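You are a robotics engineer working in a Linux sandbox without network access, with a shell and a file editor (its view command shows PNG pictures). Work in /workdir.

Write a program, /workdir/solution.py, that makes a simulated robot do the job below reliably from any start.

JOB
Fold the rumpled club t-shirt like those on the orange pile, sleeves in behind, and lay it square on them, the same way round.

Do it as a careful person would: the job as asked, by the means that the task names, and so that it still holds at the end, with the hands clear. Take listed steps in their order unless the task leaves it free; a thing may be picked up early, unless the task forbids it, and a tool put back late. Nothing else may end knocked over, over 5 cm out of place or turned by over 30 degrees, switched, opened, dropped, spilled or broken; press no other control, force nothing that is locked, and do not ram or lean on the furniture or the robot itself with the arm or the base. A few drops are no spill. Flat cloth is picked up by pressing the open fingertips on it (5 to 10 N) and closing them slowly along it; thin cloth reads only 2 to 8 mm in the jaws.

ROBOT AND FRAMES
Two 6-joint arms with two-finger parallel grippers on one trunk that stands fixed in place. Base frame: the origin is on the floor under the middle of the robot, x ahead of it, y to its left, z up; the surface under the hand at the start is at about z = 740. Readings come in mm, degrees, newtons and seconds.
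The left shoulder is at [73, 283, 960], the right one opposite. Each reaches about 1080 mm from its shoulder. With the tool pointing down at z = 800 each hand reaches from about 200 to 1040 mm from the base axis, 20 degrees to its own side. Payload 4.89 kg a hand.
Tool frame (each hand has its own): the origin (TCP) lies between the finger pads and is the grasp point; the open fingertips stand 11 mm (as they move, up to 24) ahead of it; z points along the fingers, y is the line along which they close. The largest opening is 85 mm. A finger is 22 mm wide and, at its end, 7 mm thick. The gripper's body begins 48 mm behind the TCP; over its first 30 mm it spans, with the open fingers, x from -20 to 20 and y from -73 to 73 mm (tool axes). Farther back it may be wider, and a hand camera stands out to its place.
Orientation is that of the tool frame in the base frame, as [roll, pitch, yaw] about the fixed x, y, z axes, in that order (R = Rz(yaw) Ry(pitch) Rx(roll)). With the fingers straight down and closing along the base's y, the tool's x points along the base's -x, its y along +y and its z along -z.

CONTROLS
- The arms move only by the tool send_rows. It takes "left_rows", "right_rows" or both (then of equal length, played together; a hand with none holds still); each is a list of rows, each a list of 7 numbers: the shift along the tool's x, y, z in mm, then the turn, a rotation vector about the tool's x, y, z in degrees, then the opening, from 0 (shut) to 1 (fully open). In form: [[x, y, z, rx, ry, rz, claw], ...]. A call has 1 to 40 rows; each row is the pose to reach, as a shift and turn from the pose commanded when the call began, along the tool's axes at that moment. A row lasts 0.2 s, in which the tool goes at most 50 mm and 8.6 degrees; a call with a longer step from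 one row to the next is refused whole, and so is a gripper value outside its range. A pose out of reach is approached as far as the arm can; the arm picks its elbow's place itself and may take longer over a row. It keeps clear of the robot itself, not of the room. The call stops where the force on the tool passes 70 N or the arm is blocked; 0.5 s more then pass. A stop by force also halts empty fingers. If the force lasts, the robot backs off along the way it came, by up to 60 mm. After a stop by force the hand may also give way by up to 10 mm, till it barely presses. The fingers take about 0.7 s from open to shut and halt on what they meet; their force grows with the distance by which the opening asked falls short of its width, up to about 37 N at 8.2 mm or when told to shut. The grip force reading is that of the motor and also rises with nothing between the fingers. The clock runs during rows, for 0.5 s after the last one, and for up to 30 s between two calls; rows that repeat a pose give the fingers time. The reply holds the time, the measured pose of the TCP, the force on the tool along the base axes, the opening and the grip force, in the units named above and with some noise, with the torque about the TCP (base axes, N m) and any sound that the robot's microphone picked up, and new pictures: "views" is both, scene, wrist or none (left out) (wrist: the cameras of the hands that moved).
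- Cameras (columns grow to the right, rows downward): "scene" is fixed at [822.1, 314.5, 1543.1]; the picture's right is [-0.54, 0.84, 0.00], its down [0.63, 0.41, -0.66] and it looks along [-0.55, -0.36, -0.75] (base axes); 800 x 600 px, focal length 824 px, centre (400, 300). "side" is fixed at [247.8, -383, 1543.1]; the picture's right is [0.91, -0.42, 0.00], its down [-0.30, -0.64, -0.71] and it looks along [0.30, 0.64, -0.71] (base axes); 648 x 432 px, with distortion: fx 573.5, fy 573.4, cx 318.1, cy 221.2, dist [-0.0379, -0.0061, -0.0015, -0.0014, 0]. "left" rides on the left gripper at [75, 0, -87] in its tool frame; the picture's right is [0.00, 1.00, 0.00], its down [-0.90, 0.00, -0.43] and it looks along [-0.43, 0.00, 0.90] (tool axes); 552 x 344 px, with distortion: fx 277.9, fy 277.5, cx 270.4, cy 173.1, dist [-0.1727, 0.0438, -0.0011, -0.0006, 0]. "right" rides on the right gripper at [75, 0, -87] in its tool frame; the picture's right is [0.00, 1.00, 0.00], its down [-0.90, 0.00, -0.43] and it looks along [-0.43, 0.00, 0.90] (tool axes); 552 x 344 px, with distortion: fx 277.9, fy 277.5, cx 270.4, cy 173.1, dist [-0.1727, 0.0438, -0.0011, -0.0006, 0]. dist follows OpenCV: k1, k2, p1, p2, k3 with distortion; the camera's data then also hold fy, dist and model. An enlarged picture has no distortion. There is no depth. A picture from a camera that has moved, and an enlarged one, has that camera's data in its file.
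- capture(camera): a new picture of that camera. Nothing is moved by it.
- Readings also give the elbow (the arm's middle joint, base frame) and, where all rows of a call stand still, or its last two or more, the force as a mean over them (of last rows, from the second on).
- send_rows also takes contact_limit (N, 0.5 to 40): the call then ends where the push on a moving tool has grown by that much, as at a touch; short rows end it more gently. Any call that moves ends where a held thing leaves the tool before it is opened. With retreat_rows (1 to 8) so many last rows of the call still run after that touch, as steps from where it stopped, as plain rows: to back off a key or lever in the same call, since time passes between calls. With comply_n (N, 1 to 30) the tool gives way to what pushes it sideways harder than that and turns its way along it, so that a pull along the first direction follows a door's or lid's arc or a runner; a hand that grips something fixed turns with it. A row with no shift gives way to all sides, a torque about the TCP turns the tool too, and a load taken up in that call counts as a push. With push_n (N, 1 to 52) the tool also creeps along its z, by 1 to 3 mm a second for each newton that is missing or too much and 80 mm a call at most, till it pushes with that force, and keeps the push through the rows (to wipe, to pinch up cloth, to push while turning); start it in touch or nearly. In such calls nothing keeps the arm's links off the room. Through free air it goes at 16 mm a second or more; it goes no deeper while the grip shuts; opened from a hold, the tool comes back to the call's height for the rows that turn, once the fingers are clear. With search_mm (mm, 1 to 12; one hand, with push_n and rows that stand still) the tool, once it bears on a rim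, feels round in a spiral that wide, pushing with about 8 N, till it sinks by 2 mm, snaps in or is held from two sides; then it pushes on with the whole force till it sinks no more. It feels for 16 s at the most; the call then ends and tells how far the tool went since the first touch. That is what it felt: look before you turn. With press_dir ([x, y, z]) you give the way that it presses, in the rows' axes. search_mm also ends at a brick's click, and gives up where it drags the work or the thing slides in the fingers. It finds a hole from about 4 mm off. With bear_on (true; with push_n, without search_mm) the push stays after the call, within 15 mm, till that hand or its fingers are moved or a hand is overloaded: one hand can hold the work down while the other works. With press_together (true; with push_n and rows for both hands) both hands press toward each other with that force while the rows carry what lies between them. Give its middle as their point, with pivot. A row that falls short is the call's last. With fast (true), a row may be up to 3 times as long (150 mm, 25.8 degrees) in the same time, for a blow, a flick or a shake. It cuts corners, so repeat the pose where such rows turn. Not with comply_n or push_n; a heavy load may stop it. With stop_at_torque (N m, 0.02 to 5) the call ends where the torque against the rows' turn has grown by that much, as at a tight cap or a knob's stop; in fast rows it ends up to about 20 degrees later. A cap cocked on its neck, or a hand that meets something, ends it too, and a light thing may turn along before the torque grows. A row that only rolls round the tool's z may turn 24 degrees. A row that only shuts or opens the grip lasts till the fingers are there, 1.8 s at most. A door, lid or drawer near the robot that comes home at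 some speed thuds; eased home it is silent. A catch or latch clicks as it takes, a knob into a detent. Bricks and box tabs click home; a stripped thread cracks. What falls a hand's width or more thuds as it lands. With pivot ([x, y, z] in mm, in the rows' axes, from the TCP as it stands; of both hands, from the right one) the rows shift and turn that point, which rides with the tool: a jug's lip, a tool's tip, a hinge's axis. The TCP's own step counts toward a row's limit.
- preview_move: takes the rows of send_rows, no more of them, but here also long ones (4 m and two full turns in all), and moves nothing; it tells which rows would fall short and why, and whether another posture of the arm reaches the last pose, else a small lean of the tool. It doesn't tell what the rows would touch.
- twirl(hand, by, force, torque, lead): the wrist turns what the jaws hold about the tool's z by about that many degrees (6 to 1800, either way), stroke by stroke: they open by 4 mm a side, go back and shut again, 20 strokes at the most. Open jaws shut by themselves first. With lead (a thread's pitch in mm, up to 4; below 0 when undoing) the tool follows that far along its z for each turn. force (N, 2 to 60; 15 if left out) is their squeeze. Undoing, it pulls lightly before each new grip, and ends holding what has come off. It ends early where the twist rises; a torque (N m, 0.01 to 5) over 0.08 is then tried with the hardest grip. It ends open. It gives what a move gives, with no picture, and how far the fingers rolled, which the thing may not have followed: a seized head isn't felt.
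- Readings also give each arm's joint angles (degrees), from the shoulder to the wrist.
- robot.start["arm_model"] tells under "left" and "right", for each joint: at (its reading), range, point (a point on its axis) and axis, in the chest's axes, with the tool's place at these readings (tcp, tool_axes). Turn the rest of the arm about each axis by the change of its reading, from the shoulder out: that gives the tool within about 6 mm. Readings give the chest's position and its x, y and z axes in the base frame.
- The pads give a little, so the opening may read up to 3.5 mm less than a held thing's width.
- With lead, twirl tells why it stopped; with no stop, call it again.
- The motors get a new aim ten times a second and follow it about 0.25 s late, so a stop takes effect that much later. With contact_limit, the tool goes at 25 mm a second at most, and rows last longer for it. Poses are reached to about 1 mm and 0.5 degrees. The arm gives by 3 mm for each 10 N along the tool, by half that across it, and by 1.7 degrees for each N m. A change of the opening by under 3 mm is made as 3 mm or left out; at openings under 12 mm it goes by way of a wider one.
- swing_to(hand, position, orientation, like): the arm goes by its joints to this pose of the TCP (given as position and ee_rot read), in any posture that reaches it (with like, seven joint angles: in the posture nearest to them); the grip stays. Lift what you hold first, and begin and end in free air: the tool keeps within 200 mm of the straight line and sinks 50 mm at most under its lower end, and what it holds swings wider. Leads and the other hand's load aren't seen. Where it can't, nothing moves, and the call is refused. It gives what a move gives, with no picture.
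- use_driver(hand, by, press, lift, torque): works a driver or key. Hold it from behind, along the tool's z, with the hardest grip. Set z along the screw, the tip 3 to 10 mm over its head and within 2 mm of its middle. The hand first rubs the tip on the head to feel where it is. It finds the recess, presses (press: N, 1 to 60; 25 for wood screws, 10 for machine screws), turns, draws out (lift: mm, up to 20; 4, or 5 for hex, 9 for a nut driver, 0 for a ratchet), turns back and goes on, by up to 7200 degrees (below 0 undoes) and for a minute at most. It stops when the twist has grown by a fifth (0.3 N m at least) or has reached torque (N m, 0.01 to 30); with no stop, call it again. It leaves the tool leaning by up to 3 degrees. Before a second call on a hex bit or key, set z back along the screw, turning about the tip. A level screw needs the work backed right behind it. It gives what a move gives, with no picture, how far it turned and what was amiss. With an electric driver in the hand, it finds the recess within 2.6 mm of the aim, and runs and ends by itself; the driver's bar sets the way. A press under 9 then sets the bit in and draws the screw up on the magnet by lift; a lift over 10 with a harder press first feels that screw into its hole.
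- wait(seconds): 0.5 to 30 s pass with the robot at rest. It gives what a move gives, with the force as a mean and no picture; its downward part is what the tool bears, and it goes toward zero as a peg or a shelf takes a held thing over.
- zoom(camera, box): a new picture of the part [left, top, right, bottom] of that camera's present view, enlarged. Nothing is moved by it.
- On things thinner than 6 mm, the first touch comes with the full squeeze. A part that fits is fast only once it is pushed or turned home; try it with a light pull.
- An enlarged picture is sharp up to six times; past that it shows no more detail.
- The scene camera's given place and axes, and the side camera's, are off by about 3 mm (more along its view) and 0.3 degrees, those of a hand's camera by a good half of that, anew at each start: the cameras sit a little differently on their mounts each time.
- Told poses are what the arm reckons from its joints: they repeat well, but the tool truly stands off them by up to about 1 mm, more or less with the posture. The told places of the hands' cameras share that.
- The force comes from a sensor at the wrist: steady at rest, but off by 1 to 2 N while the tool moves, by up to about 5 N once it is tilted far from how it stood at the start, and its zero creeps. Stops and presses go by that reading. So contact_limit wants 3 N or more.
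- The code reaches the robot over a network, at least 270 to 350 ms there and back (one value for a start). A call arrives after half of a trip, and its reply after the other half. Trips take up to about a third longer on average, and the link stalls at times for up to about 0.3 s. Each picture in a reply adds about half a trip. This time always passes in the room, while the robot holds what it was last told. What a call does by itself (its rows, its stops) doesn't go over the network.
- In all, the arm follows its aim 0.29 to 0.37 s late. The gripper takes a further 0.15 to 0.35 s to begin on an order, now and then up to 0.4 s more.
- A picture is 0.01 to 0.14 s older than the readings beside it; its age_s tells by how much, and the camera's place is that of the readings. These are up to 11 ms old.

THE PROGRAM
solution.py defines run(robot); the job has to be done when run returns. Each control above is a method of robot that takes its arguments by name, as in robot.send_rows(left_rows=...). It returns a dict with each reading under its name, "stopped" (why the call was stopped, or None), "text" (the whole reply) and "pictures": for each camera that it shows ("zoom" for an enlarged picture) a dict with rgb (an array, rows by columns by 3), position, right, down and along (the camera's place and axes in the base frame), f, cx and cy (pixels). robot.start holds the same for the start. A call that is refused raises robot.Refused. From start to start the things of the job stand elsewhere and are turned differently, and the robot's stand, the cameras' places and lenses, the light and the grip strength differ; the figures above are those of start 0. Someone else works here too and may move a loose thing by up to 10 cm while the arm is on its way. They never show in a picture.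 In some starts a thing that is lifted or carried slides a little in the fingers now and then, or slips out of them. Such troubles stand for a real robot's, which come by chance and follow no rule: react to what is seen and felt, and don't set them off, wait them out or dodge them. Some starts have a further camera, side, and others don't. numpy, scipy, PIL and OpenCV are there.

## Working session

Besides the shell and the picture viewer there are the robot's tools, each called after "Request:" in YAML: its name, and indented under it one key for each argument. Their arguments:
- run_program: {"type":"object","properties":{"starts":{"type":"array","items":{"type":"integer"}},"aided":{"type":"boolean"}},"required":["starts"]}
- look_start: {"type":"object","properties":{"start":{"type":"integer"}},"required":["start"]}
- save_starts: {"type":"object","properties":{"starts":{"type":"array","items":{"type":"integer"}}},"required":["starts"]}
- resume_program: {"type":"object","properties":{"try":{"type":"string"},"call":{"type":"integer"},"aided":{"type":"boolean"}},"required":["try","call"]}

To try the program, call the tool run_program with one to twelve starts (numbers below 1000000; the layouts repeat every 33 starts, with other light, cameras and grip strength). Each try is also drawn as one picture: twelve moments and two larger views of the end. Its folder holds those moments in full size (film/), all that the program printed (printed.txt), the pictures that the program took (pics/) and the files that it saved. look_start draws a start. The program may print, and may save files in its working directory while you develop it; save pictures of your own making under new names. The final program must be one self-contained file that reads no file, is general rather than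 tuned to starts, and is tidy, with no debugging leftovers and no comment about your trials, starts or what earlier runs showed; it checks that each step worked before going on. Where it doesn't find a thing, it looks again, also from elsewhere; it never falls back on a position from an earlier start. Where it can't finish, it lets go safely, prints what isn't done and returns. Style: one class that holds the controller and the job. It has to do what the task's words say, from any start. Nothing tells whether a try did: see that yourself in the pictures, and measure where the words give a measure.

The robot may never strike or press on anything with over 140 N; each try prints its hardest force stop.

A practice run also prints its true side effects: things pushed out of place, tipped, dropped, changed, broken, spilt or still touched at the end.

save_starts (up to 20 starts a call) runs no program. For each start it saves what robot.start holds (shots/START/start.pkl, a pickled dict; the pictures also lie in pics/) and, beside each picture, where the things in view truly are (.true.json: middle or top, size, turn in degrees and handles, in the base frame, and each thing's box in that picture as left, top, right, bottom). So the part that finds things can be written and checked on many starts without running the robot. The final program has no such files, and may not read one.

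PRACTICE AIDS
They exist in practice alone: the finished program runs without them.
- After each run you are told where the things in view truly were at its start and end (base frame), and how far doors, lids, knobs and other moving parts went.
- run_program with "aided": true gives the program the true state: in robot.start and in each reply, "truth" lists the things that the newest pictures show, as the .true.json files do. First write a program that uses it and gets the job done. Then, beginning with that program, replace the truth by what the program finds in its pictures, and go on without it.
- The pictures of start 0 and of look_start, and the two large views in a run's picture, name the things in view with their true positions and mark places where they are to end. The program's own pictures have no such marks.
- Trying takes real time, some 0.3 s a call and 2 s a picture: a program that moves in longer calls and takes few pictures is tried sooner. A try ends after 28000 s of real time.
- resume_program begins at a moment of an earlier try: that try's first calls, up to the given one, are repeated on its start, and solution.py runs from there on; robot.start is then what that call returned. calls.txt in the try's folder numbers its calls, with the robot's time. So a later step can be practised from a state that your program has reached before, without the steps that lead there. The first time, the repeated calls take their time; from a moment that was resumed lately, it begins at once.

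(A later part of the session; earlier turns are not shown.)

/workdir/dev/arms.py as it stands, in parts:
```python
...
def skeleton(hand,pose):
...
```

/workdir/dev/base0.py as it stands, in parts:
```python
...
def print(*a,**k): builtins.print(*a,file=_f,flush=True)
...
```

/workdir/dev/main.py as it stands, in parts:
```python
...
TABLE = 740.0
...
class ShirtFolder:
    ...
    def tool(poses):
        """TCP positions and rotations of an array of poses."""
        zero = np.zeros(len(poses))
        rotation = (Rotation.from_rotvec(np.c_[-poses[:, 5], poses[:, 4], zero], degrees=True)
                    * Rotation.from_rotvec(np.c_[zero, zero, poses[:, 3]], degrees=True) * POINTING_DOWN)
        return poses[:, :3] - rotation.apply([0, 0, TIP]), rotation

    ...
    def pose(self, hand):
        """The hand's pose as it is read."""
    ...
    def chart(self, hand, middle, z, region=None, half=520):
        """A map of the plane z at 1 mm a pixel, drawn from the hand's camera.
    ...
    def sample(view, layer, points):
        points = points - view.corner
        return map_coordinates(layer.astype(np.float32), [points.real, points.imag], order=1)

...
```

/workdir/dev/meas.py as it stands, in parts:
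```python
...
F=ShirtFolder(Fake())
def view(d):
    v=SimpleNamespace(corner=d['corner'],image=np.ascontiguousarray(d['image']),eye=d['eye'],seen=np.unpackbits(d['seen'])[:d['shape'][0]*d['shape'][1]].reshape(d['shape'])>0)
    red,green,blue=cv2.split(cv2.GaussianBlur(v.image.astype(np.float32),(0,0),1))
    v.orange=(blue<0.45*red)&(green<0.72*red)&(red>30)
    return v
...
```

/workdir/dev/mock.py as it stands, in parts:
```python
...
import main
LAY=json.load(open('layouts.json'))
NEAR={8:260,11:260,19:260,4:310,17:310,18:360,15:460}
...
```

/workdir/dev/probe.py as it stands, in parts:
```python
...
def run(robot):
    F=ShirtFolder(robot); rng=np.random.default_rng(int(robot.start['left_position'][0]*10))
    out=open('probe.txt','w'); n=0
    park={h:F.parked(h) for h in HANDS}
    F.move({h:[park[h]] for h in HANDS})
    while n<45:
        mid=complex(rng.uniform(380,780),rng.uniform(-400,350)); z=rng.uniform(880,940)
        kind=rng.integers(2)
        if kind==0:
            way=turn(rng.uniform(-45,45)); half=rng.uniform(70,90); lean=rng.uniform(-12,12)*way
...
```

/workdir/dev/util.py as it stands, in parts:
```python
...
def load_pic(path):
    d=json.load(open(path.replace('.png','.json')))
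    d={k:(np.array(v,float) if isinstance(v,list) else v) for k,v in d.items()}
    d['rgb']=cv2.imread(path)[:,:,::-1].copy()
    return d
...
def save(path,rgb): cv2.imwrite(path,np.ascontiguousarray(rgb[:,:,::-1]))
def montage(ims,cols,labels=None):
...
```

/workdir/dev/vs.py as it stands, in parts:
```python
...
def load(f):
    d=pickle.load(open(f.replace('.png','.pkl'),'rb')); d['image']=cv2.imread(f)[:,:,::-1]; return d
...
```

```bash
cd /workdir/dev; cat > fit.py <<'EOF'
from arms import *
import collections
D=[json.loads(l) for f in glob.glob('../runs/010_start*/probe.txt') for l in open(f)]
print([d for d in D if 'error' in d])
D=[d for d in D if 'error' not in d]
def segs(hand,pose):
    k=skeleton(hand,pose); p,R=F.tool(pose[None]); T=lambda *v:p[0]+R[0].apply(v)
    S=[(k[0],k[1]),(k[1],k[2]),(k[2],k[3]),(k[3],k[4]),(k[4],k[5]),(k[5],T(0,0,-130)),(T(0,0,-130),T(0,0,24)),(T(30,0,-100),T(80,0,-95)),(T(0,-45,-60),T(0,45,-60))]
    return np.array([np.linspace(a,b,30) for a,b in S])
N=['upper','elbow','fore','w1','w2','w3','grip','cam','fing']
for d in D:
    a,b=segs('left',np.array(d['l'])),segs('right',np.array(d['r']))
    d['M']=np.linalg.norm(a[:,None,:,None]-b[None,:,None],axis=-1).min(axis=(2,3))
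for d in D:
    if d['stopped']: print(d['stopped'][:80],np.round(d['l']),np.round(d['r']),[(N[i],N[j],round(d['M'][i,j])) for i,j in zip(*np.unravel_index(np.argsort(d['M'],axis=None)[:4],(9,9)))])
print(len(D),sum(d['short'] for d in D))
M=np.array([np.minimum(d['M'],d['M'].T) for d in D]); sh=np.array([d['short'] for d in D])
np.set_printoptions(linewidth=200,suppress=True)
print('min over ok'); print(N); print(M[~sh].min(0).round())
print('min over all'); print(M.min(0).round())
by=collections.defaultdict(list)
for d in D:
    if d['short']:
        i,j=np.unravel_index(d['M'].argmin(),(9,9)); by[tuple(sorted((N[i],N[j])))].append(round(d['M'].min()))
for k,v in by.items(): print(k,sorted(v))
print([d['text'] for d in D if d['text']][:2])
pickle.dump(D,open('probe.pkl','wb'))
EOF
python3 fit.py
```

```text
[{'error': 'stopped in row 9 (left hand): the arm was blocked (forearm on something outside); the commanded pose is now the measured one'}, {'error': 'stopped in row 15 (right hand): the force on the tool passed its limit at 119 N (the readings are from after the stop); the commanded pose is now the measured one'}, {'error': 'stopped in row 13 (left hand): the force on the tool passed its limit at 70 N (the readings are from after the stop); the commanded pose is now the measured one'}]
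stopped in row 14 (left hand): the arm was blocked (arm near the other arm); the [ 429. -190.  939.   -0.    0.  -23.    0.] [ 698. -110.  938.    0.   -0.  -23.   40.] [('w3', 'fore', 101), ('w2', 'fore', 101), ('w1', 'w1', 153), ('w1', 'w2', 153)]
stopped in row 32 (left hand): the arm was blocked (arm near the other arm); the [ 432. -257.  916.   -0.    0.   -5.    0.] [ 674. -161.  916.    0.   -0.   -5.    0.] [('w3', 'fore', 94), ('w2', 'fore', 94), ('w1', 'w1', 128), ('w1', 'w2', 128)]
stopped in row 14 (left hand): the arm was blocked (arm near the other arm); the [ 451. -239.  927.   -0.   -1.  -25.   40.] [ 783. -440.  927.   -0.   -0.  -27.    0.] [('w2', 'upper', 134), ('w1', 'upper', 134), ('w2', 'elbow', 154), ('w1', 'elbow', 155)]
stopped in row 11 (left hand): the arm was blocked (arm near the other arm); the [524. 207. 912. -90.   0. -26.  40.] [291. 341. 912.   0.   0. -26.  40.] [('w1', 'w1', 110), ('w1', 'fore', 110), ('w2', 'w1', 110), ('w2', 'fore', 110)]
stopped in row 2 (left hand): the arm was blocked (arm near the other arm); the  [784. -98. 916. -90.  -0.  28.  40.] [491.  46. 915.   0.  -0.  28.   0.] [('fore', 'w3', 96), ('fore', 'w2', 96), ('upper', 'w1', 127), ('upper', 'w2', 127)]
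stopped in row 9 (left hand): the arm was blocked (arm near the other arm); the  [919. 344. 883.   0.   0.  19.   0.] [586. 234. 884.  -0.  -4.  14.   0.] [('upper', 'w2', 131), ('elbow', 'w2', 131), ('elbow', 'w1', 136), ('upper', 'w1', 136)]
stopped in row 32 (left hand): the arm was blocked (hand on something outside);  [900. 321. 885.   1.  -1.  14.   0.] [563. 235. 885.   0.   0.  13.   0.] [('upper', 'w2', 142), ('elbow', 'w2', 142), ('elbow', 'w1', 142), ('upper', 'w1', 142)]
stopped in row 29 (left hand): the arm was blocked (arm near the other arm); the [550. 247. 889.  -0.  -0.  -1.  40.] [288. 315. 889.  -0.   0.  -1.  40.] [('fore', 'w3', 123), ('fore', 'w2', 123), ('w1', 'w1', 128), ('w1', 'fore', 128)]
stopped in row 2 (left hand): the arm was blocked (arm near the other arm); the  [296. -52. 887.  -0.  -0. -13.   0.] [535. 135. 887.   0.  -0. -13.   0.] [('w1', 'w1', 121), ('w1', 'w2', 121), ('fore', 'w1', 121), ('fore', 'w2', 121)]
stopped in row 28 (left hand): the arm was blocked (arm near the other arm); the [ 454. -182.  920.  -90.    0.  -17.   40.] [693. -98. 921.   0.   0. -17.  40.] [('w3', 'fore', 102), ('w2', 'fore', 102), ('fing', 'cam', 141), ('w1', 'w1', 141)]
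stopped in row 25 (left hand): the arm was blocked (arm near the other arm); the [776.  57. 932.  -0.  -0.   8.  40.] [522. 172. 933.  -0.  -0.   8.   0.] [('fore', 'w3', 87), ('fore', 'w2', 87), ('w1', 'w1', 160), ('w1', 'fore', 160)]
stopped in row 19 (left hand): the arm was blocked (arm near the other arm); the [671.  68. 909.  -0.   0.  29.   0.] [390. 199. 909.  -0.  -0.  29.   0.] [('fore', 'w3', 102), ('fore', 'w2', 102), ('w1', 'w1', 140), ('w1', 'fore', 140)]
stopped in row 6 (left hand): the arm was blocked (arm near the other arm); the  [ 811. -152.  910.    0.  -25.   -9.   40.] [ 576. -101.  910.   -0.   -0.  -28.   40.] [('w2', 'w3', 82), ('w1', 'w3', 82), ('w1', 'grip', 96), ('w2', 'grip', 96)]
stopped in row 22 (left hand): the arm was blocked (arm near the other arm); the [813. 202. 939. -90.   0.  24.   0.] [522. 251. 938.   0.  -5.  17.  40.] [('fore', 'w3', 112), ('fore', 'w2', 112), ('upper', 'w1', 134), ('upper', 'w2', 134)]
stopped in row 5 (left hand): the arm was blocked (arm near the other arm); the  [603.  79. 892.  -0.   0.   6.   0.] [895. 158. 893.  -0. -27. -13.   0.] [('w3', 'w1', 101), ('w3', 'w2', 101), ('grip', 'w2', 104), ('grip', 'w1', 104)]
268 18
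min over ok
['upper', 'elbow', 'fore', 'w1', 'w2', 'w3', 'grip', 'cam', 'fing']
[[312. 312. 224. 102. 102. 144. 177. 117. 203.]
 [312. 357. 249. 135. 135. 176. 203. 173. 231.]
 [224. 249. 176. 136.  97.  96. 143. 175. 187.]
 [102. 135. 136. 136.  90.  90. 108. 131. 102.]
 [102. 135.  97.  90.  90.  90. 108. 131. 102.]
 [144. 176.  96.  90.  90. 136. 139. 159. 149.]
 [177. 203. 143. 108. 108. 139. 139. 147. 140.]
 [117. 173. 175. 131. 131. 159. 147. 124. 113.]
 [203. 231. 187. 102. 102. 149. 140. 113. 140.]]
min over all
[[312. 312. 215. 101. 101. 109. 145. 107. 150.]
 [312. 357. 244. 127. 127. 147. 203. 173. 231.]
 [215. 244. 176. 110.  87.  87. 143. 175. 171.]
 [101. 127. 110. 110.  90.  82.  96. 129. 102.]
 [101. 127.  87.  90.  90.  82.  96. 129. 102.]
 [109. 147.  87.  82.  82. 129. 139. 130. 149.]
 [145. 203. 143.  96.  96. 139. 139. 116. 140.]
 [107. 173. 175. 129. 129. 130. 116. 124. 113.]
 [150. 231. 171. 102. 102. 149. 140. 113. 140.]]
('fore', 'w2') [87, 94, 96, 101, 102, 102, 112, 123]
('upper', 'w2') [128, 131, 134, 142]
('cam', 'upper') [107]
('fore', 'w1') [110, 121]
('upper', 'w1') [101]
('w1', 'w3') [82, 101]
[]
```

View /workdir/pics/a.png

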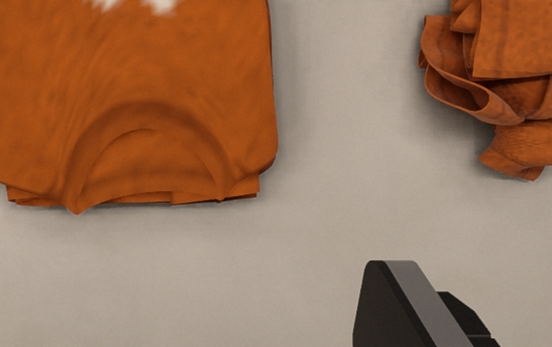

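```bash
cd /workdir/dev; cat > fit2.py <<'EOF'
from arms import *
D=pickle.load(open('probe.pkl','rb')); D=[d for d in D if not(d['stopped'] and 'outside' in d['stopped'])]
def segs(hand,pose):
    k=skeleton(hand,pose); p,R=F.tool(pose[None]); T=lambda *v:p[0]+R[0].apply(v)
    ext=lambda a,b,e:(a+(a-b)/np.linalg.norm(a-b)*e,b)
    S=[(k[0],k[1]),ext(k[1],k[2],20),(k[2],k[3]),ext(k[3],k[4],15),ext(k[4],k[5],15),ext(k[5],T(0,0,-130),E3),(T(0,0,-130),T(0,0,24)),(T(30,0,-100),T(80,0,-95)),(T(0,-45,-60),T(0,45,-60))]
    return np.array([np.linspace(a,b,30) for a,b in S])
N=['upper','elbow','fore','w1','w2','w3','grip','cam','fing']
r=np.array([58,58,42,42,42,42,35,22,25])
sh=np.array([d['short'] for d in D])
for E3 in (0,20,40):
    out=[]
    for d in D:
        a,b=segs('left',np.array(d['l'])),segs('right',np.array(d['r']))
        M=np.linalg.norm(a[:,None,:,None]-b[None,:,None],axis=-1).min(axis=(2,3))-r[:,None]-r
        i,j=np.unravel_index(M.argmin(),(9,9)); out.append((round(M.min()),N[i],N[j]))
    print(E3,'short',sorted(o for o,s in zip(out,sh) if s)); print('   ok',sorted(o for o,s in zip(out,sh) if not s)[:22])
    for l,rr in (([858,156,784,-2,1,19,0],[541,184,828,-2,0,18,0]),([932,215,787,1,-2,12,0],[589,189,858,1,0,11,0])):
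        a,b=segs('left',np.array(l,float)),segs('right',np.array(rr,float)); print('   real',round((np.linalg.norm(a[:,None,:,None]-b[None,:,None],axis=-1).min(axis=(2,3))-r[:,None]-r).min()))
EOF
python3 fit2.py; python3 - <<'EOF'
from util import *
ims=[cv2.imread(f'../runs/009_start{k}/pics/{n}_zoom.png')[:,:,::-1] for k,n in ((2,'022'),(0,'022'),(15,'025'),(18,'022')) if os.path.exists(f'../runs/009_start{k}/pics/{n}_zoom.png')]
save('../pics/a.png',montage(ims,2))
EOF
head -30 ../runs/009_start2/calls.txt | cut -c1-100 | sed -n 17,24p
```

```text
0 short [(-6, 'w2', 'upper'), (-4, 'w2', 'w3'), (3, 'fore', 'w2'), (8, 'upper', 'w2'), (8, 'w3', 'w2'), (10, 'w2', 'fore'), (12, 'fore', 'w2'), (15, 'elbow', 'w2'), (17, 'w2', 'elbow'), (17, 'w2', 'fore'), (17, 'w2', 'w1'), (18, 'fore', 'w2'), (18, 'w2', 'fore'), (21, 'w1', 'w2'), (22, 'elbow', 'w2'), (32, 'w2', 'w1'), (34, 'w2', 'upper')]
   ok [(2, 'w2', 'upper'), (5, 'w2', 'w2'), (12, 'w3', 'fore'), (14, 'fore', 'w2'), (15, 'fore', 'w2'), (18, 'w2', 'fore'), (19, 'w2', 'fore'), (20, 'w2', 'w2'), (21, 'w2', 'w3'), (22, 'w2', 'fore'), (22, 'w2', 'w2'), (23, 'w2', 'fore'), (23, 'w2', 'w3'), (24, 'w2', 'fore'), (24, 'w2', 'w2'), (26, 'w2', 'w2'), (29, 'w2', 'w2'), (32, 'w2', 'w2'), (32, 'w2', 'w2'), (32, 'w2', 'w2'), (34, 'w2', 'fore'), (34, 'w2', 'w2')]
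   real 21
   real 10
20 short [(-6, 'w2', 'upper'), (-4, 'fore', 'w3'), (-4, 'w2', 'w3'), (-2, 'fore', 'w3'), (-2, 'w3', 'fore'), (1, 'fore', 'w3'), (1, 'w3', 'fore'), (3, 'upper', 'w3'), (4, 'w3', 'fore'), (8, 'w3', 'w2'), (15, 'elbow', 'w2'), (16, 'fore', 'w3'), (17, 'w2', 'elbow'), (17, 'w2', 'w1'), (21, 'w1', 'w2'), (28, 'fore', 'w3'), (34, 'w2', 'upper')]
   ok [(2, 'w2', 'upper'), (2, 'w3', 'fore'), (5, 'w2', 'w2'), (6, 'w3', 'fore'), (6, 'w3', 'fore'), (8, 'fore', 'w3'), (9, 'w3', 'fore'), (12, 'w3', 'fore'), (15, 'fore', 'w2'), (17, 'w3', 'fore'), (20, 'w2', 'w2'), (21, 'w2', 'w3'), (22, 'w2', 'w2'), (22, 'w3', 'fore'), (23, 'w2', 'w3'), (24, 'w2', 'w2'), (26, 'w2', 'w2'), (29, 'w2', 'w2'), (32, 'w2', 'w2'), (32, 'w2', 'w2'), (32, 'w2', 'w2'), (34, 'w2', 'w2')]
   real 21
   real 10
40 short [(-15, 'fore', 'w3'), (-15, 'w3', 'fore'), (-13, 'fore', 'w3'), (-11, 'w3', 'fore'), (-8, 'w3', 'fore'), (-7, 'fore', 'w3'), (-6, 'w2', 'upper'), (-4, 'w2', 'w3'), (-2, 'upper', 'w3'), (6, 'fore', 'w3'), (8, 'w3', 'w2'), (15, 'elbow', 'w2'), (17, 'w2', 'elbow'), (17, 'w2', 'w1'), (18, 'fore', 'w3'), (21, 'w1', 'w2'), (34, 'w2', 'upper')]
   ok [(-14, 'w3', 'fore'), (-11, 'w3', 'fore'), (-9, 'w3', 'fore'), (2, 'w2', 'upper'), (2, 'w3', 'fore'), (5, 'w2', 'w2'), (6, 'fore', 'w3'), (12, 'w3', 'fore'), (12, 'w3', 'fore'), (14, 'w3', 'fore'), (15, 'fore', 'w3'), (20, 'w2', 'w2'), (21, 'w2', 'w3'), (22, 'w2', 'w2'), (23, 'w2', 'w3'), (24, 'w2', 'w2'), (26, 'w2', 'w2'), (29, 'w2', 'w2'), (32, 'w2', 'w2'), (32, 'w2', 'w2'), (32, 'w2', 'w3'), (34, 'w2', 'w2')]
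   real 21
   real 10
17 14.4 s zoom
18 17.4 s send_rows
19 17.7 s zoom
20 20.9 s send_rows
21 21.2 s zoom
22 21.6 s zoom
23 22.1 s zoom
24 22.5 s zoom
```

View /workdir/pics/a.png

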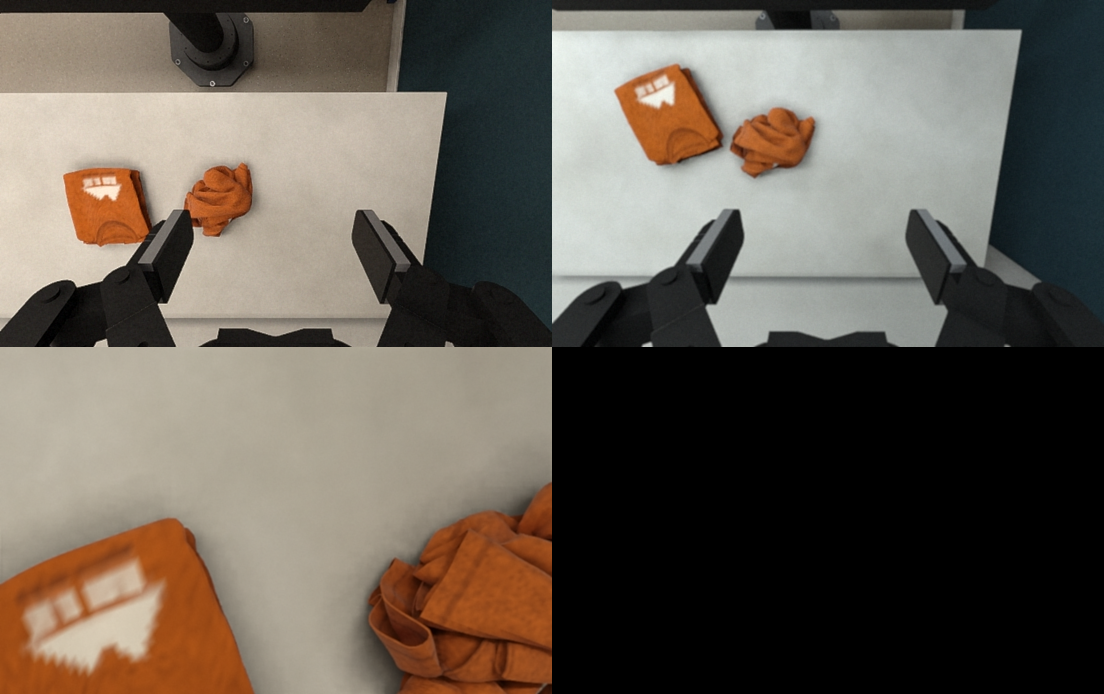

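```bash
cd /workdir/dev; cat > t4.py <<'EOF'
from meas import *
LAY=json.load(open('layouts.json'))
def steps(view,start,way):
    band=np.arange(-200,200,8.0); stations=np.arange(0,760,3.0)
    points=start+way*(stations[:,None]+1j*band)
    covered=cv2.dilate((view.orange|~view.seen).astype(np.uint8),np.ones((41,41),np.uint8))
    bare=F.sample(view,covered==0,points)>0.99
    colour=np.log(np.dstack([F.sample(view,cv2.blur(view.image[...,c],(3,3)),points) for c in range(3)])+5)
    out=[]
    for i in range(2,len(stations)-2):
        u=bare[i-2]&bare[i+2]
        if u.sum()>=8: out.append((start+way*stations[i],abs(np.median((colour[i+2]-colour[i-2])[u],axis=0)).max(),u.sum()))
    return out
ims=[]
for k in (0,1,2,3,4,5,6,8,9,15,16,18):
    fs=sorted(glob.glob(f'../runs/009_start{k}/pics/*_zoom.json'))
    f=[f for f in fs if json.load(open(f))['position'][2]>1350][2]
    p=load_pic(f.replace('.json','.png')); F.robot.q=[p]; w=complex(*LAY[str(k)]['heap'])
    v=F.chart('left',w,TABLE,half=800); ims.append(p['rgb'])
    for way in (-1,1):
        o=steps(v,w+150j,way); a=np.array([x[1] for x in o]); pk=[i for i in range(len(a)) if a[i]>0.045 and a[i]==a[max(0,i-3):i+4].max()]
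        print(k,way,[(round(o[i][0].real),round(float(a[i]),2),int(o[i][2])) for i in pk][:6],'end',round(o[-1][0].real))
save('../pics/a.png',montage(ims,3))
EOF
python3 t4.py
```

```text
0 -1 [(227, 0.05, 50), (209, 0.92, 50), (182, 0.1, 50), (167, 0.81, 50)] end 167
0 1 [(929, 0.37, 50), (947, 0.19, 50)] end 947
1 -1 [(213, 1.22, 50), (183, 0.13, 50), (165, 1.25, 50)] end 165
1 1 [(924, 0.41, 50), (942, 0.16, 50)] end 942
2 -1 [(362, 0.69, 50), (311, 0.13, 50), (164, 1.34, 50)] end 164
2 1 [] end 941
3 -1 [(228, 0.05, 50), (204, 1.01, 50), (180, 0.08, 50)] end 168
3 1 [(921, 0.31, 50), (945, 0.14, 50)] end 948
4 -1 [(309, 1.3, 50), (213, 0.05, 50), (186, 0.07, 50), (168, 1.04, 50)] end 168
4 1 [] end 945
5 -1 [(228, 0.05, 50), (210, 1.02, 50), (186, 0.1, 50), (165, 1.16, 50)] end 165
5 1 [(927, 0.4, 50)] end 942
6 -1 [(228, 0.05, 50), (210, 1.09, 50), (183, 0.11, 50), (165, 1.52, 50)] end 162
6 1 [(924, 0.45, 50)] end 939
8 -1 [(262, 1.24, 50), (181, 0.06, 50), (169, 0.7, 50)] end 169
8 1 [] end 946
9 -1 [(205, 0.92, 50), (181, 0.11, 50), (166, 0.56, 50)] end 166
9 1 [(925, 0.41, 50), (943, 0.19, 23)] end 943
15 -1 [(462, 0.64, 50), (393, 0.05, 50), (366, 0.07, 50)] end 336
15 1 [] end 1125
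16 -1 [(230, 0.05, 50), (209, 1.13, 50), (182, 0.12, 50), (170, 0.22, 50)] end 170
16 1 [(926, 0.33, 50), (944, 0.15, 50)] end 947
18 -1 [(361, 0.92, 50)] end 331
18 1 [(1075, 0.31, 23), (1099, 0.14, 23)] end 1126
```

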